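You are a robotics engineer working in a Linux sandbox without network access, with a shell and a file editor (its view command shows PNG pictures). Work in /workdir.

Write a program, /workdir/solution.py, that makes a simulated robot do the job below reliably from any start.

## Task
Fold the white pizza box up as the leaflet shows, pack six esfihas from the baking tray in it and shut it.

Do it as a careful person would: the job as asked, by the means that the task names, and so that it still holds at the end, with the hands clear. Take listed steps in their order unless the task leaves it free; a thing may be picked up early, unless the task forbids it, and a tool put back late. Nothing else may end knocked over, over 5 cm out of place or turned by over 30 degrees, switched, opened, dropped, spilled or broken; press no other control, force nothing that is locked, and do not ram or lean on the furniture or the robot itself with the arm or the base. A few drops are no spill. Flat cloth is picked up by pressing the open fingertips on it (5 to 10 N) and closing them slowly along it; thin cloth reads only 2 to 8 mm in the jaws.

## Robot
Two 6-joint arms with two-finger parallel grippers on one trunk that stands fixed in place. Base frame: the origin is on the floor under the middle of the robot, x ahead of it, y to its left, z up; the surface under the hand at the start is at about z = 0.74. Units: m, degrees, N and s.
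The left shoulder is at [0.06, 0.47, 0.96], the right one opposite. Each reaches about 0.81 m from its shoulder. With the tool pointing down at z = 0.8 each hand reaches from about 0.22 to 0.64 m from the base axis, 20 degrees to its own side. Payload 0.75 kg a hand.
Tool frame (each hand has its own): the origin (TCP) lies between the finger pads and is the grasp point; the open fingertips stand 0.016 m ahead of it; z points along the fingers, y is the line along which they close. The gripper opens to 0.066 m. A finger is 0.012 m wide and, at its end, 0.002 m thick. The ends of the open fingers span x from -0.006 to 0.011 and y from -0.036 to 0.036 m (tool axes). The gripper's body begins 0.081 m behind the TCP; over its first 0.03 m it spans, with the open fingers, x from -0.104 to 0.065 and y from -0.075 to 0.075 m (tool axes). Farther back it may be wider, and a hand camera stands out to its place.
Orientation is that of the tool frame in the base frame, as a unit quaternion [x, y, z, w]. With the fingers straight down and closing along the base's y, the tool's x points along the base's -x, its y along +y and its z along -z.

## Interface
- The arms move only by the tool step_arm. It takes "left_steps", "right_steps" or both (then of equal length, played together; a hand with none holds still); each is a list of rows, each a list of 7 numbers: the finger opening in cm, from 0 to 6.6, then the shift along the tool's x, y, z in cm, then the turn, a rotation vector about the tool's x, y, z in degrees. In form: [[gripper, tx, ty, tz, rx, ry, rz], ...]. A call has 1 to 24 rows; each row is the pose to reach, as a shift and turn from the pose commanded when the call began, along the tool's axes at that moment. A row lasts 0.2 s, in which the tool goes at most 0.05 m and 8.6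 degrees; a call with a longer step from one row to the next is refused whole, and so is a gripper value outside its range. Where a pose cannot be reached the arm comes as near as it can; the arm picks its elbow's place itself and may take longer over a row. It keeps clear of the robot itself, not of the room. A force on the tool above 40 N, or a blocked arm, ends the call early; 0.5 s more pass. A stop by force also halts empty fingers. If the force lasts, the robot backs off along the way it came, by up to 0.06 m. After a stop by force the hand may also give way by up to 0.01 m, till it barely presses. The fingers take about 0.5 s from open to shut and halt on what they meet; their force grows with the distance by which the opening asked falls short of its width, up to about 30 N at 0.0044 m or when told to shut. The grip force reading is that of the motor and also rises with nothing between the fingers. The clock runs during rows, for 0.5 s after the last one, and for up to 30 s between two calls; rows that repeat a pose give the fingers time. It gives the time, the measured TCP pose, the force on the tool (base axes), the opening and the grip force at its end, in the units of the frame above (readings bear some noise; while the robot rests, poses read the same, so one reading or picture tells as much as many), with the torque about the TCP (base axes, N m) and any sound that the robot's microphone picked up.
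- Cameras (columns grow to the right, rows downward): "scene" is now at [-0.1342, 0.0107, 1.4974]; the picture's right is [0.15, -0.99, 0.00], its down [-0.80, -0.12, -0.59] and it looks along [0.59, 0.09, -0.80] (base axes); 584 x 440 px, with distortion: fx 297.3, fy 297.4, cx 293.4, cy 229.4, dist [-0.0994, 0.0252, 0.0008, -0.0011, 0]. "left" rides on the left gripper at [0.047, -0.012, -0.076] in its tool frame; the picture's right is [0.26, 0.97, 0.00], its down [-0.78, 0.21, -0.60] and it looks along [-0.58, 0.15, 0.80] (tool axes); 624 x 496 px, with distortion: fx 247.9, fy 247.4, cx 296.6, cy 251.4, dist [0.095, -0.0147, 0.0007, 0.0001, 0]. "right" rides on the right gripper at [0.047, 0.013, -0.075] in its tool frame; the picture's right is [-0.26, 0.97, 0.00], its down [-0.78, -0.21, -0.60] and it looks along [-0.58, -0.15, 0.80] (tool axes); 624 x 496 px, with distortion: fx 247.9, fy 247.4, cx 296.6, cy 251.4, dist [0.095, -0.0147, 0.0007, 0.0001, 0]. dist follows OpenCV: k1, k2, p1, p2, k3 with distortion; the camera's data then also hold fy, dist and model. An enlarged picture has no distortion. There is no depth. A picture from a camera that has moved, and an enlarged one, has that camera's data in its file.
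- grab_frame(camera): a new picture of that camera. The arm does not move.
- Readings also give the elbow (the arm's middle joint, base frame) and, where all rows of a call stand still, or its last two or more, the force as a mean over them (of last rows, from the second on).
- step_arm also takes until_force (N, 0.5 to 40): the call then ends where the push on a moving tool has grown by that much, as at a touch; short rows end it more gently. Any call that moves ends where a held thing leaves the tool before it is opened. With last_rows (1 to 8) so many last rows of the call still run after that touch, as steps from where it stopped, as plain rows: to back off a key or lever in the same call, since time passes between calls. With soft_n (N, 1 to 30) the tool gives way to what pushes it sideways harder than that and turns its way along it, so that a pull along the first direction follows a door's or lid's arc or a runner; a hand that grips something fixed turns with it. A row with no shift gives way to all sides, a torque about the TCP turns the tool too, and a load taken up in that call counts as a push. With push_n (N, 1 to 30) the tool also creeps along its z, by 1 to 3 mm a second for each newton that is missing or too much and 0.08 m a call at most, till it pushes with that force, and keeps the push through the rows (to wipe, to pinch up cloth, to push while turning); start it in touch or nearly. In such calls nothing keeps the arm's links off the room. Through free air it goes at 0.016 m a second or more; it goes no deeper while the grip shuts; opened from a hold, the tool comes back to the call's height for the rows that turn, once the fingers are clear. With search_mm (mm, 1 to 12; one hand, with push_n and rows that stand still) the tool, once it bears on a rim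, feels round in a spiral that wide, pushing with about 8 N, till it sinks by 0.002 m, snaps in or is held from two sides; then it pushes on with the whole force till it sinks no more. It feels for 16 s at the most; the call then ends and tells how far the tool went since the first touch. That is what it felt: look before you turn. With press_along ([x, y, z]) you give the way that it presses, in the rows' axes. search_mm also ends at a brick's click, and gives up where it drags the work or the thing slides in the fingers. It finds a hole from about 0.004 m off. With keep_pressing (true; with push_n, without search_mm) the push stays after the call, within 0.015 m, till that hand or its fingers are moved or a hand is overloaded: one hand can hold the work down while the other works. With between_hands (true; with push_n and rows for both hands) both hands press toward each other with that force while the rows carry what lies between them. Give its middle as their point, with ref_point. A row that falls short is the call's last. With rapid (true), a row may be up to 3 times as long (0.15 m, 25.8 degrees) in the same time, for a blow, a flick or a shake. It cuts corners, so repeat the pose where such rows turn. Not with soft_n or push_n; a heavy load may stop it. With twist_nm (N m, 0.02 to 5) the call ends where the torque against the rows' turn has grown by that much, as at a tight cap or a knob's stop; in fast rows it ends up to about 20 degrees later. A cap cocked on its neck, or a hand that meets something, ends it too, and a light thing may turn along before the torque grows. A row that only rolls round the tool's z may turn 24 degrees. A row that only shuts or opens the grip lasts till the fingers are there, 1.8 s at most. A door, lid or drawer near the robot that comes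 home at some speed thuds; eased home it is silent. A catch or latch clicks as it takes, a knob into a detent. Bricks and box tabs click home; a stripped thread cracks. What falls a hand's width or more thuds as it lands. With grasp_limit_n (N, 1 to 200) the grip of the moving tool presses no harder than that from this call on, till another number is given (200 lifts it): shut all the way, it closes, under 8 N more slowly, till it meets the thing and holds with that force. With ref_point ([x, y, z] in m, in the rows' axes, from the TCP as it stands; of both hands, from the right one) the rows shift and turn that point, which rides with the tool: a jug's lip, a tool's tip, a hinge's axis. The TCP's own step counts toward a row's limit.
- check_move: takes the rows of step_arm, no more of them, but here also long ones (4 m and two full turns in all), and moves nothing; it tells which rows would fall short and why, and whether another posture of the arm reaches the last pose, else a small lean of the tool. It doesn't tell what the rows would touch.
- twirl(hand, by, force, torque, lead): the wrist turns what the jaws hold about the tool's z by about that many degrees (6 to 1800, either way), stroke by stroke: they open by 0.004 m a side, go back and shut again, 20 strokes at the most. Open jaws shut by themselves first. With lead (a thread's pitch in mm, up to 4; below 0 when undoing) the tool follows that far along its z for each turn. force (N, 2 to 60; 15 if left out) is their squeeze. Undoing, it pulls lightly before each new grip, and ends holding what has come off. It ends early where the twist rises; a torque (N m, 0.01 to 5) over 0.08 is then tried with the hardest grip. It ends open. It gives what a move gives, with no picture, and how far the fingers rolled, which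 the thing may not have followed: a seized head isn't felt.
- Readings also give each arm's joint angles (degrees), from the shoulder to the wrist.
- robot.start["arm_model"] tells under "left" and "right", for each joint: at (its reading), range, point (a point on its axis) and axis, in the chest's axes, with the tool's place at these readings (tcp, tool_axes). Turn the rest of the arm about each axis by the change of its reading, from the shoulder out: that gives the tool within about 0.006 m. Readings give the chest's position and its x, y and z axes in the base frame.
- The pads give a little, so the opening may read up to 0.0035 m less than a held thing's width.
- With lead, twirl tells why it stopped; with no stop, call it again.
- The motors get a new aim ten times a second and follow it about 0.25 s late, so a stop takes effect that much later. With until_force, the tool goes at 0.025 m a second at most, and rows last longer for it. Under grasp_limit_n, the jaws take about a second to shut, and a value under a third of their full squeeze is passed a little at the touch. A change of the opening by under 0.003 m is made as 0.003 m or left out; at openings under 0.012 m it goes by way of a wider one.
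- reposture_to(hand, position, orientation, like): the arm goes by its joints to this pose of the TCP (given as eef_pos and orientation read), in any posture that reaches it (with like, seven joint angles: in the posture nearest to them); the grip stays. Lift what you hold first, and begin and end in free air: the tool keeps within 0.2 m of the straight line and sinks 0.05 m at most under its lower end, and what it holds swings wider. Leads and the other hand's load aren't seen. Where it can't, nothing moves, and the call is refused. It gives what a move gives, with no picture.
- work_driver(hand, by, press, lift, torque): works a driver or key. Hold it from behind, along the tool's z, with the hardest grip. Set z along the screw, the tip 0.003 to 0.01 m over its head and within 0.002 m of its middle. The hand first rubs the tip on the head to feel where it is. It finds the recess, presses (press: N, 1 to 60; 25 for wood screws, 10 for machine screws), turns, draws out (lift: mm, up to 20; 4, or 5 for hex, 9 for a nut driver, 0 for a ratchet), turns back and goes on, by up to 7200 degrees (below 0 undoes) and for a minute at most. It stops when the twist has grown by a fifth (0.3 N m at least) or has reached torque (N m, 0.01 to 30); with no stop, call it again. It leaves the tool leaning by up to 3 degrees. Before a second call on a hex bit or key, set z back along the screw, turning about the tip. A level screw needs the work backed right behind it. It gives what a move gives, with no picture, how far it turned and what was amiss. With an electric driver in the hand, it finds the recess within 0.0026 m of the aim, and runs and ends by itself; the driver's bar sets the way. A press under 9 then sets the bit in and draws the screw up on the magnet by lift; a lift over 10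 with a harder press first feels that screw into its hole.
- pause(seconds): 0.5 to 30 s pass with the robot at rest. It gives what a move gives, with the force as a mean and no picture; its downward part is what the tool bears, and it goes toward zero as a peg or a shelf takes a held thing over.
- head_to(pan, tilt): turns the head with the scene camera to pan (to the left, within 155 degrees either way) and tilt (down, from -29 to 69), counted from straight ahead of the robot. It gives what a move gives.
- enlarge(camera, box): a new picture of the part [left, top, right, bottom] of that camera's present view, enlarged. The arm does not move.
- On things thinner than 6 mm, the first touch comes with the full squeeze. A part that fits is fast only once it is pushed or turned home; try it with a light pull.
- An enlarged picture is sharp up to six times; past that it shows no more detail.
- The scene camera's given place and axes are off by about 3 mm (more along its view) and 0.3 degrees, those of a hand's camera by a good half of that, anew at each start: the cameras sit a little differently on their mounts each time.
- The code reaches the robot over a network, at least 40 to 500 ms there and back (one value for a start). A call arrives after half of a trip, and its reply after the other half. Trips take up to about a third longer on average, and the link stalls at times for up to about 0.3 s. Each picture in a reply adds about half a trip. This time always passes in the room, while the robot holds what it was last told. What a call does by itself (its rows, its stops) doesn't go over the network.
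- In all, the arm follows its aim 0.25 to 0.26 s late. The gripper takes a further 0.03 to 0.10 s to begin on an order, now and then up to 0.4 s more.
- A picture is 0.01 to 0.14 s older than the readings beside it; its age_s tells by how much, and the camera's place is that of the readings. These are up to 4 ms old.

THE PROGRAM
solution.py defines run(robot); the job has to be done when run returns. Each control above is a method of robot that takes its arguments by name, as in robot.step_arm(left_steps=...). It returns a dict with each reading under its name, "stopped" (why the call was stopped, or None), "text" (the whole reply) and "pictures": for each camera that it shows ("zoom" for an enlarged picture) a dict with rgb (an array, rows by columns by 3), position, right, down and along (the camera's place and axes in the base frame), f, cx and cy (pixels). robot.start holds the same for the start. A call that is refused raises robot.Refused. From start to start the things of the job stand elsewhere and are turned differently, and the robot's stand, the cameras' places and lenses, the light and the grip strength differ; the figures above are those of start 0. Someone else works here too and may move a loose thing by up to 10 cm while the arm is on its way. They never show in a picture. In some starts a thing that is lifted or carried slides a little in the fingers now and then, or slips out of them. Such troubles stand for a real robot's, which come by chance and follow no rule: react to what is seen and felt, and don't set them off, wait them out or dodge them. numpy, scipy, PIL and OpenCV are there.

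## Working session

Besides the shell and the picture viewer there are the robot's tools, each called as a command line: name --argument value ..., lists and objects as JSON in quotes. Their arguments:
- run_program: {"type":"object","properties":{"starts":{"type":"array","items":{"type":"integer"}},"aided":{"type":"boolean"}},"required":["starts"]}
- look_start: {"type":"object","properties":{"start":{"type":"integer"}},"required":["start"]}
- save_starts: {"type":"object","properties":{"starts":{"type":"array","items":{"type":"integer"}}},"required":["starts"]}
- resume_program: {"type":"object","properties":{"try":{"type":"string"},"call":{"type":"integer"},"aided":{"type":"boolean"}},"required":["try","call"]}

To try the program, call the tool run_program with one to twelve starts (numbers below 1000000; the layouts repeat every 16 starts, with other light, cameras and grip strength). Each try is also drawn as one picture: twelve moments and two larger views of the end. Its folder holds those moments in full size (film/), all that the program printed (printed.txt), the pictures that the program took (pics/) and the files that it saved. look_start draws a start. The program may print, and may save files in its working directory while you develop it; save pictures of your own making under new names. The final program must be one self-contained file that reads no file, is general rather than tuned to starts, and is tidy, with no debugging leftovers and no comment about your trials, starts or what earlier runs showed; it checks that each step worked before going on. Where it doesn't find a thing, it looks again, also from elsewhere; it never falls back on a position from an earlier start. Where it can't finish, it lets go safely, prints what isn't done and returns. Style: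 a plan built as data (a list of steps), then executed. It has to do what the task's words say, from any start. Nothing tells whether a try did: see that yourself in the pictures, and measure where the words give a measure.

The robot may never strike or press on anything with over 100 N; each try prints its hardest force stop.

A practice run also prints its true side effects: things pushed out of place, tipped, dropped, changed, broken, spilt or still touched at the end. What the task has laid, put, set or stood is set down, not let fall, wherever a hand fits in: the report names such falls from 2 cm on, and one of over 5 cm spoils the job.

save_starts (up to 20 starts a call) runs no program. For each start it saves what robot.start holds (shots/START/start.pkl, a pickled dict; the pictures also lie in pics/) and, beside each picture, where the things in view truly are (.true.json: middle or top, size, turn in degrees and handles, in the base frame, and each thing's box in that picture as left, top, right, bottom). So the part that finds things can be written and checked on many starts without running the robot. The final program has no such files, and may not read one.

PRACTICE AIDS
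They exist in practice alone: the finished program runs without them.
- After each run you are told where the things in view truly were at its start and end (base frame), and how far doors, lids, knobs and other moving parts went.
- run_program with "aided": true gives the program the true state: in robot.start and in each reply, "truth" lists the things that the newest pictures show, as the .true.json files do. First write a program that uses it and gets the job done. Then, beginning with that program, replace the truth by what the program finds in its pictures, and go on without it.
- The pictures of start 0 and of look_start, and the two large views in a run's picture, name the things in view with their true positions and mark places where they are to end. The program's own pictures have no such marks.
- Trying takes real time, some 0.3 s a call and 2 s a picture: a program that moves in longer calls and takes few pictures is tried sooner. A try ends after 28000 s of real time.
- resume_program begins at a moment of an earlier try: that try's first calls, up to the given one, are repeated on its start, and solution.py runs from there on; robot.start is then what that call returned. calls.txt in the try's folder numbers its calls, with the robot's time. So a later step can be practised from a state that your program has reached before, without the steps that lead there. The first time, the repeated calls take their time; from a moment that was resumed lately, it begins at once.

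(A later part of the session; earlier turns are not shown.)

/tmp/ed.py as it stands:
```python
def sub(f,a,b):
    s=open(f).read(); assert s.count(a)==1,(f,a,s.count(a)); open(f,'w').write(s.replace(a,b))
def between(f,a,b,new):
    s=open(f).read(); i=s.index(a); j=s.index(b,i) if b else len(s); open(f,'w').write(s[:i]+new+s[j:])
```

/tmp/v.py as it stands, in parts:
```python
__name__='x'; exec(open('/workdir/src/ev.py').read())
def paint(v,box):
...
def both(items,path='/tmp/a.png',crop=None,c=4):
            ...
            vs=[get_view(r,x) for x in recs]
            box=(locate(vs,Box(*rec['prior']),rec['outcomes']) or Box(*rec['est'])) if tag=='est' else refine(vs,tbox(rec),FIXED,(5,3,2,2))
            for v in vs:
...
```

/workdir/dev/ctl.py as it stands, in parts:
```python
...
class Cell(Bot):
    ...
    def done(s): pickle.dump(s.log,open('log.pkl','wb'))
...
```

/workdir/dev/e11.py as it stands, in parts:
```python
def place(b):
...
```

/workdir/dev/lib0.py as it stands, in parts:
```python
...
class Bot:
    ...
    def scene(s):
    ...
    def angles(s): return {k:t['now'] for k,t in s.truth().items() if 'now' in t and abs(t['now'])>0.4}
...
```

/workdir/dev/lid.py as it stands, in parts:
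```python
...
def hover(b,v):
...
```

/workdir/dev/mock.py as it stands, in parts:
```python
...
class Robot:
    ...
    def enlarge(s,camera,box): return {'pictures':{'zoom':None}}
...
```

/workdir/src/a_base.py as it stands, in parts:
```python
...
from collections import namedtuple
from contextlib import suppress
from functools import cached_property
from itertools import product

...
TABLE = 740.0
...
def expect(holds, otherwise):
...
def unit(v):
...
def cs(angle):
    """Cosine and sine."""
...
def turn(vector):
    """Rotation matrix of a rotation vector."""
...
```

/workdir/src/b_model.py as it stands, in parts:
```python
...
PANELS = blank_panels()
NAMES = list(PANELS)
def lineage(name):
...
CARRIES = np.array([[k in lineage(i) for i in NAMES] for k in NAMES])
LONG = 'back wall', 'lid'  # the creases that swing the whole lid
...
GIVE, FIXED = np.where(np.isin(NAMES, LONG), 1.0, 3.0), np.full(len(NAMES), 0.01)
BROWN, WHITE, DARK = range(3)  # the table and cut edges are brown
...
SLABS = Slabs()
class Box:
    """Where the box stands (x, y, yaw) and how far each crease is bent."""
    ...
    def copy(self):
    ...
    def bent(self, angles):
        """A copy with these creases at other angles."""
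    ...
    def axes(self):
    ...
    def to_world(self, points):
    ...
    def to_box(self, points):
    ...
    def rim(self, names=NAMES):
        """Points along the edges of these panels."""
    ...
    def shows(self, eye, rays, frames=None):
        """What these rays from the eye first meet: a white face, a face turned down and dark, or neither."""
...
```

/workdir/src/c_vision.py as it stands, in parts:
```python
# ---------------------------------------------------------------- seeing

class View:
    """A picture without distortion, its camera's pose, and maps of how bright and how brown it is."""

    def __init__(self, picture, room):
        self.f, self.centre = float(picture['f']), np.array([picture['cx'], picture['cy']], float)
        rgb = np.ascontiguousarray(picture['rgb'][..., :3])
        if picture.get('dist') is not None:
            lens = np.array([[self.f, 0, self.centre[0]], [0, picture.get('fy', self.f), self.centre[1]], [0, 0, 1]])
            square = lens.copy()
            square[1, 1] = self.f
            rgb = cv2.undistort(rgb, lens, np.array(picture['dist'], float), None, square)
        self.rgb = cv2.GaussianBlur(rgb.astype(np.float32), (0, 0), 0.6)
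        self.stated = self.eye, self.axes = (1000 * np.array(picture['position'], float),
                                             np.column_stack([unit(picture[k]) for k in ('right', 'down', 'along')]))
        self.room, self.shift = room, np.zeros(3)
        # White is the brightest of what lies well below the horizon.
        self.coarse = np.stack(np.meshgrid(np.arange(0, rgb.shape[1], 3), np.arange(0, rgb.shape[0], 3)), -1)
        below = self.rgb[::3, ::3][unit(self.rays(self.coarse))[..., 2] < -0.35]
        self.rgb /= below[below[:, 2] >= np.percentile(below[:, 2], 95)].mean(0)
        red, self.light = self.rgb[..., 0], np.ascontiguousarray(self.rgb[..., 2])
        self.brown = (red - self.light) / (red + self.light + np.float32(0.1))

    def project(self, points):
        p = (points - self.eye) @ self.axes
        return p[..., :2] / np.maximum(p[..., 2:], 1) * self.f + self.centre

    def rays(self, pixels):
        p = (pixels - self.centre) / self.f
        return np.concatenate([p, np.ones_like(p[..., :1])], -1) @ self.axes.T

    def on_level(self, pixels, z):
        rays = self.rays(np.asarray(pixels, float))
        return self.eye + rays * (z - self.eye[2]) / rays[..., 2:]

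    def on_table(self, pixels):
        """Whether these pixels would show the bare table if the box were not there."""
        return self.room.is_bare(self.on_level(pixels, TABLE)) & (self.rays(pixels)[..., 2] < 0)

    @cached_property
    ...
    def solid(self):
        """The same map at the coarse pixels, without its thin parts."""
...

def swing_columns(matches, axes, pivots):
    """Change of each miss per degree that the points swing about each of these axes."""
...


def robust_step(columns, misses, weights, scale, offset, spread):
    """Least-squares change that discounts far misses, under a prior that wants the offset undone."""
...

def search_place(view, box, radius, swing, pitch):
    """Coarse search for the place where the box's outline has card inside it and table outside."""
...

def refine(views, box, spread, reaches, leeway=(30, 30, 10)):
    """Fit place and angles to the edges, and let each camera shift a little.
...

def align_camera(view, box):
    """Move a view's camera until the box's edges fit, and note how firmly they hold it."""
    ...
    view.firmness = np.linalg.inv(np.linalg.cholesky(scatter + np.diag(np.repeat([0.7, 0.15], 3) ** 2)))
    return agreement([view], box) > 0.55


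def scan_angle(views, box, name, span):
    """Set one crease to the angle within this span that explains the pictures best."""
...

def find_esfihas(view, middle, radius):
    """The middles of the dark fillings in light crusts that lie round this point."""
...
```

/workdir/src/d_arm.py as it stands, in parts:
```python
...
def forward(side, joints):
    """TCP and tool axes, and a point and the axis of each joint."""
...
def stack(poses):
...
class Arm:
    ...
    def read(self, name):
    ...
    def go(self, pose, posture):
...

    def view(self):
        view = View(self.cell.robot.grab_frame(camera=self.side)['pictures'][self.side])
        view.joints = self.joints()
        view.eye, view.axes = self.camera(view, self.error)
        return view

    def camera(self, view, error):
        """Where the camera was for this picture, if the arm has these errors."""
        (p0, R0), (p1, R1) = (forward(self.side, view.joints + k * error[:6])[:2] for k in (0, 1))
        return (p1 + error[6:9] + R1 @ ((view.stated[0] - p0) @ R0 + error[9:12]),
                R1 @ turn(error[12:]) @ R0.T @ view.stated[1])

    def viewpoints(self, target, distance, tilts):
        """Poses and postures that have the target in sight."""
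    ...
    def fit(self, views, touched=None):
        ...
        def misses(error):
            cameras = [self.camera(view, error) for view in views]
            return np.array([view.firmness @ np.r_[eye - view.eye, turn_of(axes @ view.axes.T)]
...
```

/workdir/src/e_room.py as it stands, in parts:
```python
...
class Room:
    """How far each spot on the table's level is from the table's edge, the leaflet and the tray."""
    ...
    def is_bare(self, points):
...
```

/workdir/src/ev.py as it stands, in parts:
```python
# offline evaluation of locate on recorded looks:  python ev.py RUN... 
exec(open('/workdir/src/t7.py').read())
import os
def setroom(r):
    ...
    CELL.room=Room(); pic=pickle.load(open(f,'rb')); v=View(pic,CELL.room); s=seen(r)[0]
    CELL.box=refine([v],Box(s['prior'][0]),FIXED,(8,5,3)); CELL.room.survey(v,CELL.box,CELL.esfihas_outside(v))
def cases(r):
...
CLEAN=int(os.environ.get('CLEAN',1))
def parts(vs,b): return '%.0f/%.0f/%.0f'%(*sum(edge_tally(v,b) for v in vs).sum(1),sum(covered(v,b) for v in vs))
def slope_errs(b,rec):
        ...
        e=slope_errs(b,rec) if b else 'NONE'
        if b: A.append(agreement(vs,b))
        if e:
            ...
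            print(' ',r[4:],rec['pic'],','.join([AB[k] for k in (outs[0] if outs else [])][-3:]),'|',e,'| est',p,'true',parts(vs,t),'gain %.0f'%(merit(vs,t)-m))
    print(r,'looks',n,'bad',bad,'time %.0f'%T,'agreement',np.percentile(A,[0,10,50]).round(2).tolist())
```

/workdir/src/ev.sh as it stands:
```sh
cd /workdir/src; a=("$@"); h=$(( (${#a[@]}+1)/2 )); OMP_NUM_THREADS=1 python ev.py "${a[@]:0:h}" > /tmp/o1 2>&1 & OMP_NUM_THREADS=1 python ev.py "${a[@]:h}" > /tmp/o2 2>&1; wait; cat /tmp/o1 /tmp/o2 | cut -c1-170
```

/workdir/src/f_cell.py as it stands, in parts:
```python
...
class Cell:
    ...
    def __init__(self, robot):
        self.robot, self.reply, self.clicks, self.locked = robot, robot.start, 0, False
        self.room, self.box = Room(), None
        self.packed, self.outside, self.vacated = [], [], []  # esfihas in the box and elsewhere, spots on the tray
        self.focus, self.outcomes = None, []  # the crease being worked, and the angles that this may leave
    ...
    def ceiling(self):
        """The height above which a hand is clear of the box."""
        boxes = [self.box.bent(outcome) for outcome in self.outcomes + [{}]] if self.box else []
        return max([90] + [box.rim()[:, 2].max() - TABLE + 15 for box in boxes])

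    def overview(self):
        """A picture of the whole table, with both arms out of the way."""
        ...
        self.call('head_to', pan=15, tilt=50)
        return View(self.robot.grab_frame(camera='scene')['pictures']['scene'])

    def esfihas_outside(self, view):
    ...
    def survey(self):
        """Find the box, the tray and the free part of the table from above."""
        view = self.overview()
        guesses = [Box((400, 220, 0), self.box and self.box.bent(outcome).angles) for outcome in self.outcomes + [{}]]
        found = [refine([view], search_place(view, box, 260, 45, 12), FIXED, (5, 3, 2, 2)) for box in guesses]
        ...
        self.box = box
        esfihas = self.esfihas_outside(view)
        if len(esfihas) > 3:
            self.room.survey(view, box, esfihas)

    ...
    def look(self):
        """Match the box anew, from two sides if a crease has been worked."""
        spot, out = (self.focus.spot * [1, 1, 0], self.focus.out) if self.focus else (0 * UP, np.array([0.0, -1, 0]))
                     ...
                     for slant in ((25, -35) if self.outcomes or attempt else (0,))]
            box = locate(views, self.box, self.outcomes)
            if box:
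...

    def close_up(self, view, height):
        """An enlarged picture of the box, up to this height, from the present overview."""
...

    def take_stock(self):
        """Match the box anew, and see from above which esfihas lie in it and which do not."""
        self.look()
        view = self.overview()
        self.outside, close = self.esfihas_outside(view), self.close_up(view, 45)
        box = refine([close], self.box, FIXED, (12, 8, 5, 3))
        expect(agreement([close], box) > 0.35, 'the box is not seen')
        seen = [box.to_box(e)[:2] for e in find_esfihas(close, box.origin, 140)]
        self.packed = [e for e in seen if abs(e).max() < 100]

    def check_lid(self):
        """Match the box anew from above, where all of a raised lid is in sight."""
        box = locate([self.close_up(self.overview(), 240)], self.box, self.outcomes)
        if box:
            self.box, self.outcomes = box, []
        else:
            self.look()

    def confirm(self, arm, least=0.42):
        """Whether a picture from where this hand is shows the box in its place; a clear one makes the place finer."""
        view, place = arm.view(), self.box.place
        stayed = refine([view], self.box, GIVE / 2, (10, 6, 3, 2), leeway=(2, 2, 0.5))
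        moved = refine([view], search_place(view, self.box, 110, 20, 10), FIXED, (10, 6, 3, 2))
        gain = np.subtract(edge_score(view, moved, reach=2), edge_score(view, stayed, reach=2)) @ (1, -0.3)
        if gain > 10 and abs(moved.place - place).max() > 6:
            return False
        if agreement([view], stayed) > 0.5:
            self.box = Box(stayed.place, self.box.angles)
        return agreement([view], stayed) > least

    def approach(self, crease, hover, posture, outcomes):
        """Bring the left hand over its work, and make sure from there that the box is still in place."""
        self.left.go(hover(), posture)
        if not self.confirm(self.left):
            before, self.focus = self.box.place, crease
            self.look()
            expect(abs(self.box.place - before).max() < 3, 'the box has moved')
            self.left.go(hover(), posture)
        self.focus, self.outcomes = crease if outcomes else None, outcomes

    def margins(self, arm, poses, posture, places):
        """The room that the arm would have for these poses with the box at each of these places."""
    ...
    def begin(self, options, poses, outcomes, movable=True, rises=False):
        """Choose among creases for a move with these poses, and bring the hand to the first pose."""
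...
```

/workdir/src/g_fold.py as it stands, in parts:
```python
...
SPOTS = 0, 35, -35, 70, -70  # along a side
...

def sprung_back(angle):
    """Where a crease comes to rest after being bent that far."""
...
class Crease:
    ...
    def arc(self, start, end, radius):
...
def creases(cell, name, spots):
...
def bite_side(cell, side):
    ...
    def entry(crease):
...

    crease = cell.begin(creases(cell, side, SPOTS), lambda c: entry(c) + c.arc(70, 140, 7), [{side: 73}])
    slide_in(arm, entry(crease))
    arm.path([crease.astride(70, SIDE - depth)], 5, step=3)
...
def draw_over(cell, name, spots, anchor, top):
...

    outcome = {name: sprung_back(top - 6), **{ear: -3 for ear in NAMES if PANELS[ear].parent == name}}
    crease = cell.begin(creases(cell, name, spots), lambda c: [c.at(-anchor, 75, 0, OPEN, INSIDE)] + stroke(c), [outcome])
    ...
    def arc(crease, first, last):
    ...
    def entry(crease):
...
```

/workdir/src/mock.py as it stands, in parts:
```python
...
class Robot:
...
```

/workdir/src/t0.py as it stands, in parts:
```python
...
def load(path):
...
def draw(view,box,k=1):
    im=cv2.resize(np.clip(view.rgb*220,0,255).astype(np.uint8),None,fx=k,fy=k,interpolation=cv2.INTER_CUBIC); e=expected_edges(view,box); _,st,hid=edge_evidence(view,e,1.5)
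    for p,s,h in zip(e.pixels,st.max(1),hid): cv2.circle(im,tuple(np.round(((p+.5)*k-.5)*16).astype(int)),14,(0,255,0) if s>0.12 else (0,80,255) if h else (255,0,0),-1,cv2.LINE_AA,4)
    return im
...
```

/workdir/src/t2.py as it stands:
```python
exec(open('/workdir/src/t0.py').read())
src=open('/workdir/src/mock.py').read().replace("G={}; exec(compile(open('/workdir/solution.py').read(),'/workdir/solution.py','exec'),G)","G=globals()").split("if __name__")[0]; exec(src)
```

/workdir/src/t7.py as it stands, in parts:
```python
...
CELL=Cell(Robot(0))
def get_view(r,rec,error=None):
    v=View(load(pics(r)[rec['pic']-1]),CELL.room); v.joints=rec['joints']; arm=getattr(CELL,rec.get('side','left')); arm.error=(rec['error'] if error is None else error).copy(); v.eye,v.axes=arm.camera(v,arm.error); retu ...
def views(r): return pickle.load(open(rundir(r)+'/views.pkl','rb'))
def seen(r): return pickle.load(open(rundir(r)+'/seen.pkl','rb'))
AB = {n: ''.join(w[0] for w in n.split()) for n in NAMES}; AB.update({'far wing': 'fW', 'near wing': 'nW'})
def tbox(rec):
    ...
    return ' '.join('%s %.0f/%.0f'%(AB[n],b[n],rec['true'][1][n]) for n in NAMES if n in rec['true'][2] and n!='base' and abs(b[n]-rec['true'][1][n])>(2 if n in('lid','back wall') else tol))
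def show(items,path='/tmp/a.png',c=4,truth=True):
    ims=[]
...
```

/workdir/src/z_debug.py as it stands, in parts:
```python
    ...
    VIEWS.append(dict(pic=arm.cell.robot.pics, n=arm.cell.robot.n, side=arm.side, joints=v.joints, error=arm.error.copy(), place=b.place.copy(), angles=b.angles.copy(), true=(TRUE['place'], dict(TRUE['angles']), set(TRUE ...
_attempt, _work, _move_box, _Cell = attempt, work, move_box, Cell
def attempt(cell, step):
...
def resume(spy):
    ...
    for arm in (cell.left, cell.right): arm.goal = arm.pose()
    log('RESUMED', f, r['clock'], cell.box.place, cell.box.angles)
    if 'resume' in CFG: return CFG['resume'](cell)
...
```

```bash
cd /workdir/src; python - <<'EOF'
exec(open('/tmp/ed.py').read())
f='/workdir/src/a_base.py'
sub(f,"from contextlib import suppress\nfrom functools import cached_property\n","from contextlib import suppress\nfrom copy import copy\n")
f='/workdir/src/c_vision.py'
s=open(f).read()
esf=s[s.index("def find_esfihas"):]
new='''# ---------------------------------------------------------------- seeing

class View:
    """A picture without distortion, its camera's pose, and maps of how bright and how brown it is."""

    def __init__(self, picture, room, slack=4.0, correct=lambda *pose: pose):
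        self.f, self.centre = float(picture['f']), np.array([picture['cx'], picture['cy']], float)
        rgb = np.ascontiguousarray(picture['rgb'][..., :3])
        if picture.get('dist') is not None:
            lens = np.array([[self.f, 0, self.centre[0]], [0, picture.get('fy', self.f), self.centre[1]], [0, 0, 1]])
            square = lens.copy()
            square[1, 1] = self.f
            rgb = cv2.undistort(rgb, lens, np.array(picture['dist'], float), None, square)
        self.rgb = cv2.GaussianBlur(rgb.astype(np.float32), (0, 0), 0.6)
        self.stated = (1000 * np.array(picture['position'], float),
                       np.column_stack([unit(picture[k]) for k in ('right', 'down', 'along')]))
        self.eye, self.axes = correct(*self.stated)
        self.slack, self.shift = slack, np.zeros(3)  # how far the camera may be off, and how far it has been moved
        # White is the brightest of what lies well below the horizon.
        coarse = np.stack(np.meshgrid(np.arange(0, rgb.shape[1], 3), np.arange(0, rgb.shape[0], 3)), -1)
        downward = unit(self.rays(coarse))[..., 2] < -0.35
        below = self.rgb[::3, ::3][downward]
        self.rgb /= below[below[:, 2] >= np.percentile(below[:, 2], 95)].mean(0)
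        red, self.light = self.rgb[..., 0], np.ascontiguousarray(self.rgb[..., 2])
        self.brown = (red - self.light) / (red + self.light + np.float32(0.1))
        # What is white in front of the bare table must be card (1), and what is brown cannot be (-1).
        self.bare = cv2.resize(np.float32(room.is_bare(self.on_level(coarse, TABLE)) & downward), rgb.shape[1::-1])
        self.card = self.bare * np.clip((self.light - 0.35) / 0.15, 0, 1) * (self.brown < 0.1) - (self.brown > 0.15)
        thin = np.ones((5, 5))
        self.solid = (cv2.erode(self.card, thin).clip(0) + cv2.dilate(self.card, thin).clip(-1, 0))[::3, ::3]

    def shifted(self, shift):
        view = copy(self)
        view.eye, view.shift = self.eye + shift, self.shift + shift
        return view

    def project(self, points):
        p = (points - self.eye) @ self.axes
        return p[..., :2] / np.maximum(p[..., 2:], 1) * self.f + self.centre

    def rays(self, pixels):
        p = (pixels - self.centre) / self.f
        return np.concatenate([p, np.ones_like(p[..., :1])], -1) @ self.axes.T

    def on_level(self, pixels, z):
        rays = self.rays(np.asarray(pixels, float))
        return self.eye + rays * (z - self.eye[2]) / np.minimum(rays[..., 2:], -1e-3)

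    def covers(self, pixels, border=3):
        return ((pixels > border) & (pixels < np.array(self.light.shape[::-1]) - 1 - border)).all(-1)

    @staticmethod
    def sample(image, pixels):
        if not pixels.size:
            return np.zeros(pixels.shape[:2])
        return cv2.remap(image, pixels.astype(np.float32), None, cv2.INTER_LINEAR, borderMode=cv2.BORDER_CONSTANT)


Edges = namedtuple('Edges', 'points panel pixels normals weights')


def expected_edges(view, box, panels=None):
    """The points where a white face should end against the table or a cut edge, with normals off the face."""
    frames = box.frames()
    chosen = slice(None) if panels is None else panels[SLABS.panel]
    panel = SLABS.panel[chosen]
    points = np.einsum('nij,nj->ni', frames[0][panel], SLABS.points[chosen]) + frames[1][panel]
    pixels = view.project(points)
    along = view.project(points + np.einsum('nij,nj->ni', frames[0][panel], SLABS.tangents[chosen])) - pixels
    scale = view.f / np.linalg.norm(points - view.eye, axis=1)
    normals, weights = unit(along[:, ::-1] * [1, -1]), np.minimum(1, np.linalg.norm(along, axis=1) / scale)
    keep = view.covers(pixels) & (view.f < scale * 2.2 * ((points - view.eye) @ view.axes[:, 2]))

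    def beside(*offsets):
        rays = view.rays(np.vstack([pixels[keep] + offset * normals[keep] for offset in offsets]))
        return box.shows(view.eye, rays, frames).reshape(len(offsets), -1)

    before, after = beside(-0.3, 0.3)
    normals[keep] *= np.where(after == WHITE, -1, 1)[:, None]
    keep[keep] = before + after == WHITE + BROWN
    # What is seen edge on is too thin to be told from its neighbours.
    keep[keep] = (beside(-3.5, -1.5, 1.2).T == (WHITE, WHITE, BROWN)).all(1)
    return Edges(*(a[keep] for a in (points, panel, pixels, normals, weights)))


def edge_evidence(view, edges, reach):
    """Across each edge: offsets in pixels, the step from card to brown there, and whether it should be in sight."""
    offsets = np.arange(-reach - 2, reach + 2.1, 0.5)
    line = edges.pixels[:, None] + edges.normals[:, None] * offsets[:, None]
    beside = edges.normals[:, None, ::-1] * [1.5, -1.5]
    light, brown = (sum(view.sample(image, line + k * beside) for k in (-1, 0, 1)) / 3
                    for image in (view.light, view.brown))
    inside, browner = light[:, 1:-7], np.maximum(brown[:, 6:-2], brown[:, 8:]) - brown[:, :-8]
    lit = (light[:, 2:-6] - light[:, 6:-2]) / (inside + 0.05) * np.clip(browner / 0.08, 0, 1)
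    shaded = 1.5 * (brown[:, 6:-2] - brown[:, 2:-6]) * (brown[:, :-8] < 0.1) * (inside < 0.55)
    step = np.maximum(lit * np.clip((inside - 0.3) / 0.1, 0, 1), shaded * np.clip((inside - 0.15) / 0.1, 0, 1))
    behind_robot = ((light < 0.38) & (brown < 0.06)).mean(1) > 0.4
    return offsets[4:-4], step, view.sample(view.bare, line[:, -1:])[:, 0] * ~behind_robot


def edge_tally(view, box, panels=None):
    """For each panel, how many of its expected edge points are in the picture, and how many should be."""
    edges = expected_edges(view, box, panels)
    _, step, in_sight = edge_evidence(view, edges, 2)
    found = np.clip(step.max(1) / 0.2, 0, 1)
    return np.array([np.bincount(edges.panel, edges.weights * count, len(NAMES))
                     for count in (found, np.maximum(found, in_sight))], float)


def covered(view, box):
    """How well the box's silhouette covers card and keeps off the table, in square centimetres."""
    points, mask = box.rim(), np.zeros(view.solid.shape, np.uint8)
    ahead = (points - view.eye) @ view.axes[:, 2] > 30
    pixels = np.round(view.project(points) / 3).astype(np.int32)
    for panel in np.unique(SLABS.panel[ahead]):
        cv2.fillConvexPoly(mask, cv2.convexHull(pixels[ahead & (SLABS.panel == panel)]), 1)
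    return view.solid[mask > 0].sum() * (0.3 * (view.eye[2] - TABLE) / view.f) ** 2


Matches = namedtuple('Matches', 'points panel gradients misses weights')


def match_edges(view, box, reach):
    """Edge points with their miss in pixels, and the miss's gradient for a shift of each point."""
    edges = expected_edges(view, box)
    offsets, step, _ = edge_evidence(view, edges, reach)
    best = (np.minimum(step, 0.2 + 0.2 * step) * (1 - 0.3 * (offsets / reach) ** 2)).argmax(1)
    rows = np.arange(len(best))
    low, peak, high = (step[rows, np.clip(best + k, 0, len(offsets) - 1)] for k in (-1, 0, 1))
    misses = -offsets[best] - np.clip(0.25 * (high - low) / np.maximum(2 * peak - low - high, 1e-3), -0.5, 0.5)
    slant = (edges.normals * (edges.pixels - view.centre)).sum(1)
    depth = (edges.points - view.eye) @ view.axes[:, 2]
    gradients = np.c_[edges.normals * view.f, -slant] @ view.axes.T / depth[:, None]
    weights = edges.weights * np.clip((peak - 0.06) / 0.1, 0, 1)
    return Matches(edges.points, edges.panel, gradients, misses, weights)


''' + s[s.index("def swing_columns"):s.index("def search_place")] + s[s.index("def align_camera"):s.index("def scan_angle")].replace("agreement([view], box) > 0.55","Fit([view], box).agreement() > 0.6") + '''class Fit(namedtuple('Fit', 'views box')):
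    """A box and the pictures that it is matched to."""

    def tally(self, panels=None):
        return sum(edge_tally(view, self.box, panels) for view in self.views)

    def agreement(self):
        """The share of the expected edges that is seen."""
        found, due = self.tally().sum(1)
        return found / (due + 10)

    def merit(self, panels=None):
        """How well the box explains the pictures, by its edges and by its silhouette."""
        return self.tally(panels).sum(1) @ (1, -0.5) + sum(
            3 * covered(view, self.box) - np.sum((view.shift / view.slack) ** 2) for view in self.views)

    def searched(self, radius, swing, pitch):
        """With the box at the place where, in the first picture, its outline has card inside and table outside."""
        view, box = self.views[0], self.box
        edges = expected_edges(view, box)
        expect(len(edges.points) > 10, 'the box is out of view')
        scale = view.f / np.linalg.norm(edges.points - view.eye, axis=1, keepdims=True)
        card = cv2.GaussianBlur(view.card, (0, 0), max(1.0, pitch * scale.mean() / 3))
        pixels = np.vstack([edges.pixels + edges.normals * scale * k * pitch for k in (-0.8, 0.8)])
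        face = box.shows(view.eye, view.rays(pixels)) != BROWN
        points = view.on_level(pixels, np.tile(edges.points[:, 2:], (2, 1)))
        every = max(1, len(points) // 400)
        points, signs = box.to_box(points)[::every], (face - face.mean())[::every] / (face.var() + 0.01)
        shifts = np.arange(-radius, radius + 1, pitch)
        shifts = np.stack(np.meshgrid(shifts, shifts, [0]), -1).reshape(-1, 3)
        best = (-np.inf, None)
        for yaw in np.arange(-swing, swing + 0.1, pitch / 3):
            moved = Box(box.place + [0, 0, yaw]).to_world(points) + shifts[:, None]
            scores = view.sample(card, view.project(moved)) @ signs / len(signs)
            scores -= 1e-4 * (np.linalg.norm(shifts, axis=1) + abs(yaw))
            best = max(best, (scores.max(), (*shifts[scores.argmax()][:2], yaw)))
        return Fit(self.views, Box(box.place + best[1], box.angles))

    def refined(self, spread, reaches, leeway=(30, 30, 10)):
        """With place, angles and cameras fitted to the edges, sought within each of these reaches in turn.

        The spread tells how far each angle may be from the given one, the leeway the same for the place.
        """
        views, box, count = self.views, self.box.copy(), len(NAMES) + 2
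        spread = np.r_[leeway, spread[1:], np.repeat([view.slack for view in views], 3)]
        for reach in reaches:
            parts = []
            for view, own in zip(views, np.eye(len(views))):
                matches = match_edges(view, box, reach)
                swings = swing_columns(matches, *box.frames()[2:]) * CARRIES.T[matches.panel]
                parts.append((np.c_[matches.gradients[:, :2], swings, -np.kron(own, matches.gradients)],
                              matches.misses, matches.weights))
            offset = np.concatenate([box.place - self.box.place, (box.angles - self.box.angles)[1:]]
                                    + [view.shift for view in views])
            change = robust_step(*map(np.concatenate, zip(*parts)), 0.25 * reach, offset, spread)
            box.place += change[:3]
            box.angles[1:] += change[3:count]
            views = [view.shifted(shift) for view, shift in zip(views, change[count:].reshape(-1, 3))]
        return Fit(views, box)

    def scanned(self, name, span):
        """With one crease at the angle within this span that explains the pictures best."""
        panels, now = CARRIES[NAMES.index(name)], self.box[name]
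        fits = [Fit(self.views, self.box.bent({name: now + change}))
                for change in np.arange(-span, span + 1, 1 if name in LONG else 3) if -13 < now + change < 127]
        return max(fits + [self], key=lambda fit: fit.merit(panels) - min(4, abs(fit.box[name] - now) / 5))

    def rescanned(self, names):
        """With these creases sought through their whole range."""
        fit, loose = self, np.isin(NAMES, names)
        for span in (120, 12):
            for name in names:
                fit = fit.scanned(name, span)
            fit = fit.refined(np.where(loose, GIVE, FIXED), (5, 3))
        return fit.refined(np.where(loose, 2 * GIVE, GIVE), (5, 3, 2, 2))


def with_parents(names):
    """These creases and those that they hang on, from the base outward."""
    parts = {part for name in names for part in lineage(name)[:1 if name in LONG else 3]}
    return [name for name in NAMES[1:] if name in parts]


def locate(views, box, outcomes):
    """Match the box to pictures, after a move that may have left its creases at any of these angles."""
    guesses, fits = [box.bent(outcome) for outcome in outcomes] + [box], []
    worked = with_parents(name for outcome in outcomes for name in outcome)
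    loose = np.isin(NAMES, worked)

    def worth(fit):
        surprise = [np.minimum(abs(fit.box.angles - guess.angles) / 3, np.where(loose, 8, 20)) for guess in guesses]
        return fit.merit() - np.sum(surprise, 1).min()

    for search in ((25, 6, 5), (130, 30, 10)):
        for guess in guesses:
            fit = Fit(views, guess).searched(*search).refined(np.where(loose, GIVE, FIXED), (12, 8, 5))
            fits.append(fit.refined(np.where(loose, 2 * GIVE, GIVE), (5, 3, 2, 2)))
        best = max(fits, key=worth)
        found, due = best.tally()
        for names in filter(None, (worked, with_parents(np.array(NAMES)[due - 2 * found > 8]))):
            best = max(best, best.rescanned(names), key=worth)
        fits = [best]
        if best.agreement() > 0.7:
            break
    if best.agreement() > 0.55:
        # A slight change in a crease that was left alone is taken for noise.
        return Box(best.box.place, np.where(loose | (abs(best.box.angles - box.angles) > GIVE / 2),
                                            best.box.angles, box.angles))


''' + esf
open(f,'w').write(new)
f='/workdir/src/d_arm.py'
between(f,"    def view(self):","    def viewpoints",'''    def view(self):
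        joints, picture = self.joints(), self.cell.robot.grab_frame(camera=self.side)['pictures'][self.side]
        view = View(picture, self.cell.room, 1.5, lambda *stated: self.camera(joints, stated, self.error))
        view.joints = joints
        return view

    def camera(self, joints, stated, error):
        """Where a camera that is stated to be there truly is, if the arm has these errors."""
        (p0, R0), (p1, R1) = (forward(self.side, joints + k * error[:6])[:2] for k in (0, 1))
        return (p1 + error[6:9] + R1 @ ((stated[0] - p0) @ R0 + error[9:12]),
                R1 @ turn(error[12:]) @ R0.T @ stated[1])

''')
sub(f,"self.camera(view, error) for view in views","self.camera(view.joints, view.stated, error) for view in views")
f='/workdir/src/t7.py'
between(f,"def get_view","def views(",'''def get_view(r,rec,error=None):
    pic=load(pics(r)[rec['pic']-1])
    if rec['side']=='scene': return View(pic,CELL.room)
    arm=getattr(CELL,rec['side']); v=View(pic,CELL.room,1.5,lambda *st: arm.camera(rec['joints'],st,rec['error'] if error is None else error)); v.joints=rec['joints']; return v
''')
between(f,"def show(",None,"")
sub('/workdir/src/t0.py',"(0,80,255) if h else (255,0,0)","(255,0,0) if h>.5 else (0,80,255)")
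f='/workdir/src/ev.py'
sub(f,"CELL.box=refine([v],Box(s['prior'][0]),FIXED,(8,5,3))","CELL.box=Fit([v],Box(s['prior'][0])).refined(FIXED,(8,5,3)).box")
sub(f,"def parts(vs,b): return '%.0f/%.0f/%.0f'%(*sum(edge_tally(v,b) for v in vs).sum(1),sum(covered(v,b) for v in vs))",
"def parts(f): return '%.0f/%.0f/%.0f'%(*f.tally().sum(1),sum(covered(v,f.box) for v in f.views))\ndef pin(vs,b): return Fit(vs,b).refined(FIXED,(12,8,5,3,2,2))")
between(f,"        if b: A.append","    print(r,'looks'",'''        if b: f=Fit(vs,b).refined(FIXED,(8,5,3,2),(.1,.1,.05)); A.append(f.agreement())
        if e:
            bad+=1; t=pin(vs,tbox(rec))
            print(' ',r[4:],rec['pic'],','.join([AB[k] for k in (outs[0] if outs else [])][-3:]),'|',e,'| est',b and parts(f),'true',parts(t),b and 'gain %.0f'%(t.merit()-f.merit()))
''')
f='/tmp/v.py'
between(f,"            box=(locate","    montage",'''            f=Fit(vs,locate(vs,Box(*rec['prior']),rec['outcomes']) or Box(*rec['est'])).refined(FIXED,(8,5,3,2),(.1,.1,.05)) if tag=='est' else pin(vs,tbox(rec))
            for v in f.views:
                im=paint(v,f.box); im=im[:crop] if crop else im
                cv2.putText(im,'%s %d %s %s %s'%(r[4:],pic,tag,parts(Fit([v],f.box)),slope_errs(f.box,rec)),(5,18),0,.55,(255,255,0),2); ims.append(im)
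''')
EOF
time bash ev.sh 105_start0 105_start2 105_start3 105_start10 105_start4 105_start7 105_start8 105_start14
```

```text
  start0 89 fw,wt,iw | ns 75/81 | est 149/200/344 true 192/237/343 gain 21
  start0 113  | NONE | est None true 40/48/384 None
  start0 119  | NONE | est None true 38/47/375 None
  start0 125  | NONE | est None true 39/48/377 None
105_start0 looks 44 bad 4 time 33 agreement [0.7, 0.81, 0.87]
  start2 83 fw,wt,iw | slope 280/268 | est 269/275/445 true 259/265/449 gain 5
  start2 90  | fs 36/91 d [-24.   -2.2   0.1] | est 106/116/484 true 105/105/491 gain 23
  start2 92  | d [-1.3 -6.   0.3] | est 46/51/575 true 70/70/569 gain -5
105_start2 looks 45 bad 3 time 31 agreement [0.76, 0.88, 0.9]
  start3 15  | fbe 18/24 | est 137/139/930 true 137/139/930 gain 2
105_start3 looks 44 bad 1 time 33 agreement [0.79, 0.82, 0.91]
105_start10 looks 15 bad 0 time 6 agreement [0.81, 0.82, 0.88]
  start4 88 fw,wt,iw | fw 36/28 fs 104/79 ffe 89/75 slope 70/51 d [ -5.2 -16.7   0.6] | est 108/183/307 true 166/187/330 gain 124
  start4 126  | fw 51/45 | est 109/118/615 true 110/119/616 gain 1
105_start4 looks 41 bad 2 time 50 agreement [0.56, 0.85, 0.9]
  start7 21  | ffe 16/24 | est 105/108/567 true 105/106/567 gain 1
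  start7 97 fw,wt,iw | slope 279/268 | est 281/291/449 true 272/283/452 gain 0
  start7 146  | ns 35/91 d [25.   0.  -0.1] | est 106/115/536 true 86/89/528 gain -33
105_start7 looks 53 bad 3 time 38 agreement [0.77, 0.85, 0.9]
  start8 92 fW | f -6/1 fbe 49/85 fW 80/65 | est 234/382/736 true 280/329/729 gain 52
105_start8 looks 33 bad 1 time 32 agreement [0.6, 0.85, 0.91]
105_start14 looks 10 bad 0 time 5 agreement [0.74, 0.75, 0.88]
real	2m18.307s
user	4m11.076s
sys	0m2.196s
```

```bash
cd /workdir/src; python - <<'EOF'
exec(open('/tmp/ed.py').read())
f='/workdir/src/c_vision.py'
sub(f,"        expect(len(edges.points) > 10, 'the box is out of view')\n","        if len(edges.points) < 10:\n            return self\n")
between(f,"    for search in ((25","        best = max(fits, key","""    for searches in ([(0, 0, 5), (25, 6, 5)], [(130, 30, 10)]):
        for guess, search in product(guesses, searches):
            fit = Fit(views, guess).searched(*search).refined(np.where(loose, GIVE, FIXED), (12, 8, 5))
            fits.append(fit.refined(np.where(loose, 2 * GIVE, GIVE), (5, 3, 2, 2)))
""")
sub(f,"if best.agreement() > 0.7:","if best.agreement() > 0.75:")
f='/workdir/src/f_cell.py'
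sub(f,"        self.room, self.box = Room(), None\n","        self.room, self.box, self.scene = Room(), None, None\n")
sub(f,"        return View(self.robot.grab_frame(camera='scene')['pictures']['scene'])\n","""        self.scene = View(self.robot.grab_frame(camera='scene')['pictures']['scene'], self.room)
        return self.scene

    def close_up(self, points):
        \"\"\"An enlarged picture of these points and what lies round them, from where the head took its overview.\"\"\"
        pixels = self.scene.project(points)
        part = np.clip([pixels.min(0) - 10, pixels.max(0) + 10], 0, self.scene.light.shape[::-1]).astype(int)
        return View(self.robot.enlarge(camera='scene', box=part.ravel().tolist())['pictures']['zoom'], self.room)

    def guesses(self):
        \"\"\"The shapes that the box may have now.\"\"\"
        return [self.box.bent(outcome) for outcome in self.outcomes + [{}]] if self.box else []

    def extent(self):
        return np.vstack([box.rim() for box in self.guesses()])
""")
between(f,"        boxes = [self.box.bent","    def overview","""        return max(90, self.extent()[:, 2].max() - TABLE + 15) if self.box else 90

""")
between(f,"        guesses = [Box((400","        esfihas = self.esf","""        guesses = [Box((400, 220, 0), box.angles) for box in self.guesses()] or [Box((400, 220, 0))]
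        fit = max((Fit([view], box).searched(260, 45, 12).refined(FIXED, (5, 3, 2, 2)) for box in guesses), key=Fit.merit)
        expect(fit.agreement() > 0.45, 'the box is not seen')
        self.box = fit.box
""")
sub(f,"self.room.survey(view, box, esfihas)","self.room.survey(view, self.box, esfihas)")
sub(f,'''"""Match the box anew, from two sides if a crease has been worked."""''','''"""Match the box anew to pictures from the head and the left hand, two if a crease has been worked."""''')
sub(f,"box = locate(views, self.box, self.outcomes)","box = locate([self.close_up(self.extent())] + views, self.box, self.outcomes)")
between(f,"    def close_up(self, view, height)","    def margins",'''    def take_stock(self):
        """Match the box anew, and see from above which esfihas lie in it and which do not."""
        self.look()
        self.outside = self.esfihas_outside(self.overview())
        close = self.close_up(self.box.to_world(list(product((-120, 120), (-120, 220), (0, 45)))))
        fit = Fit([close], self.box).refined(FIXED, (12, 8, 5, 3))
        expect(fit.agreement() > 0.45, 'the box is not seen')
        seen = [fit.box.to_box(e)[:2] for e in find_esfihas(fit.views[0], fit.box.origin, 140)]
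        self.packed = [e for e in seen if abs(e).max() < 100]

    def check_lid(self):
        """Match the box anew from above, where all of a raised lid is in sight."""
        self.overview()
        box = locate([self.close_up(self.extent())], self.box, self.outcomes)
        if box:
            self.box, self.outcomes = box, []
        else:
            self.look()

    def confirm(self, arm, least=0.5):
        """Whether a picture from where this hand is shows the box in its place; a clear one makes the place finer."""
        fit = Fit([arm.view()], self.box)
        stayed = fit.refined(GIVE / 2, (10, 6, 3, 2), leeway=(3, 3, 0.5))
        moved = fit.searched(110, 20, 10).refined(FIXED, (10, 6, 3, 2))
        distance = [abs(other.box.place - self.box.place).max() for other in (stayed, moved)]
        if distance[0] > 8 or distance[1] > 6 and moved.merit() > stayed.merit() + 20:
            return False
        if stayed.agreement() > 0.65:
            self.box = Box(stayed.box.place, self.box.angles)
        return stayed.agreement() > least

    def approach(self, crease, hover, posture, outcomes):
        """Bring the left hand over its work, and make sure from there that the box is still as it was."""
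        self.left.go(hover(), posture)
        if not self.confirm(self.left):
            before, self.focus = self.box, crease
            self.look()
            expect(abs(np.r_[self.box.place - before.place, self.box.angles - before.angles]).max() < 7,
                   'the box has moved')
            self.left.go(hover(), posture)
        self.focus, self.outcomes = crease if outcomes else None, outcomes

''')
f='/workdir/src/g_fold.py'
sub(f,"""    crease = cell.begin(creases(cell, side, SPOTS), lambda c: entry(c) + c.arc(70, 140, 7), [{side: 73}])
""","""    outcome = {side: 72, **{ear: cell.box[ear] / 3 for ear in ears_of(side)}}
    crease = cell.begin(creases(cell, side, SPOTS), lambda c: entry(c) + c.arc(70, 140, 7), [outcome])
""")
sub(f,"{ear: -3 for ear in NAMES if PANELS[ear].parent == name}","{ear: -3 for ear in ears_of(name)}")
sub(f,"def sprung_back(","""def ears_of(name):
    return [ear for ear in NAMES if PANELS[ear].parent == name]


def sprung_back(""")
f='/workdir/src/z_debug.py'
sub(f,"_attempt, _work,","""@wrap(Cell, 'close_up')
def _(old, cell, points):
    v = old(cell, points); b = cell.box
    VIEWS.append(dict(pic=cell.robot.pics, n=cell.robot.n, side='scene', joints=cell.left.joints(), error=None, place=b.place.copy(), angles=b.angles.copy(), true=(TRUE['place'], dict(TRUE['angles']), set(TRUE['fresh']), list(TRUE['es'])))); return v
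_attempt, _work,""")
sub(f,"    log('RESUMED'","    cell.overview()\n    log('RESUMED'")
EOF
cat > /tmp/v7.py <<'EOF'
exec(open('/tmp/v.py').read())
rng=np.random.default_rng(0)
for r in sys.argv[1:]:
    setroom(r); V={x['pic']:x for x in views(r)}; A=[]; fp=[]; fn=[]; done=set(); D=[]
    for rec in seen(r):
        if not rec['tag'].startswith(('hover','confirm')) or rec['pic'] not in V or rec['true'][0] is None or rec['pic'] in done: continue
        done.add(rec['pic']); x=V[rec['pic']]; v=get_view(r,x); arm=type('A',(),{'view':lambda s:v})()
        p=Box(x['place'],x['angles']); t=p.bent({n:a for n,a in rec['true'][1].items() if abs(p[n]-a)>6})
        if abs(p.place-rec['true'][0]).max()>6: t.place=rec['true'][0].copy()
        least=0.5 if 'confirm' not in rec['tag'] or not len(rec['true'][1]) or t['flap']<30 else 0.2
        CELL.box=t.copy(); ok=CELL.confirm(arm,least); f=Fit([v],t).refined(GIVE/2,(10,6,3,2),(3,3,.5)); A.append(f.agreement()); D.append(abs(f.box.place-t.place).max())
        if not ok: fp.append((rec['pic'],rec['tag'][6:16],parts(f),round(D[-1])))
        for d in (12,30,80):
            CELL.box=t.copy(); CELL.box.place+=np.r_[d*cs(rng.uniform(0,360)),0]; s=CELL.box.place-t.place
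            if CELL.confirm(arm,least) and abs(CELL.box.place-f.box.place).max()>5: fn.append((rec['pic'],rec['tag'][6:10],np.round(CELL.box.place-f.box.place)[:2].astype(int).tolist()))
    print(r,len(A),np.percentile(A,[0,10,50]).round(2).tolist(),'moves',np.percentile(D,[50,90,100]),'\n  false alarm',fp,'\n  missed',fn)
EOF
OMP_NUM_THREADS=1 python /tmp/v7.py 105_start0 105_start2 105_start3 > /tmp/o1 2>&1 & OMP_NUM_THREADS=1 python /tmp/v7.py 105_start4 105_start7 105_start8; wait; cat /tmp/o1; python -c "
import pickle,glob
for f in glob.glob('/workdir/runs/105_start2/zoom*.pkl')[:1]+glob.glob('/workdir/runs/105_start2/lid*.pkl'): p=pickle.load(open(f,'rb'))[0]; print(p['rgb'].shape,p['f'])"
```

```text
105_start4 40 [0.6, 0.72, 0.87] moves [1.4 2.3 2.7] 
  false alarm [(103, 'fw 0 -106 ', '67/82/275', 1)] 
  missed [(34, 'fs 1', [5, 8]), (40, 'fs 1', [7, 9]), (40, 'fs 1', [-15, -25]), (100, 'fw 0', [5, -4]), (108, 'fw 0', [29, -2]), (122, 'fw 0', [12, 0]), (125, 'fs 1', [-1, -13]), (127, 'fw 0', [10, 1])]
105_start7 51 [0.55, 0.71, 0.81] moves [1.2 2.1 4.5] 
  false alarm [] 
  missed [(20, 'ffe ', [-1, 6]), (121, 'fs 1', [6, 10]), (140, 'm le', [-36, 72]), (145, 'm le', [12, 1]), (145, 'm le', [6, -28]), (155, 'm le', [3, -32]), (170, 'm ri', [82, -1])]
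105_start8 37 [0.63, 0.77, 0.84] moves [1.5 2.4 2.9] 
  false alarm [] 
  missed [(52, 'fs 1', [6, 10]), (52, 'fs 1', [-2, -28]), (65, 'fw -', [11, -6]), (95, 'm le', [-1, 6]), (108, 'm le', [-1, 6]), (123, 'm le', [1, 6])]
105_start0 43 [0.66, 0.68, 0.79] moves [1.3 2.2 3.1] 
  false alarm [] 
  missed [(34, 'fs 1', [-3, 9]), (80, 'fw 0', [8, 7]), (86, 'm le', [-12, 3]), (90, 'fw 0', [-12, 1]), (100, 'm le', [8, -11]), (108, 'm le', [1, -11]), (120, 'm le', [-2, -30]), (126, 'm le', [-5, -30]), (132, 'm le', [0, -12]), (150, 'm le', [-1, 30]), (155, 'm le', [5, 30])]
105_start2 47 [0.5, 0.68, 0.82] moves [1.  2.2 4.5] 
  false alarm [(97, 'fW 98 295 ', '18/26/322', 1)] 
  missed [(49, 'fs 1', [7, -10]), (54, 'nbe ', [8, -9]), (81, 'fw 0', [-11, -7]), (89, 'fs 1', [-3, -12]), (108, 'nW -', [11, 6]), (130, 'm le', [-7, -10]), (150, 'm ri', [-3, -12])]
105_start3 48 [0.5, 0.73, 0.81] moves [1.  1.9 3.1] 
  false alarm [] 
  missed [(25, 'fs 1', [0, -6]), (46, 'ns -', [13, 25]), (49, 'ns -', [-3, -9]), (52, 'fs 1', [6, 10]), (63, 'fs 1', [-5, -11]), (80, 'fw 0', [5, 4]), (93, 'bw -', [4, -11]), (96, 'fs 1', [-2, 13]), (103, 'fW 9', [0, 11]), (106, 'fs 1', [-1, -11]), (111, 'nW -', [4, 9]), (119, 'fs 1', [2, -30]), (133, 'm ri', [11, -6]), (138, 'm ri', [-1, -12]), (138, 'm ri', [25, 16]), (148, 'm ri', [10, 8])]
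(443, 584, 3) 990.0
(443, 584, 3) 720.8
```

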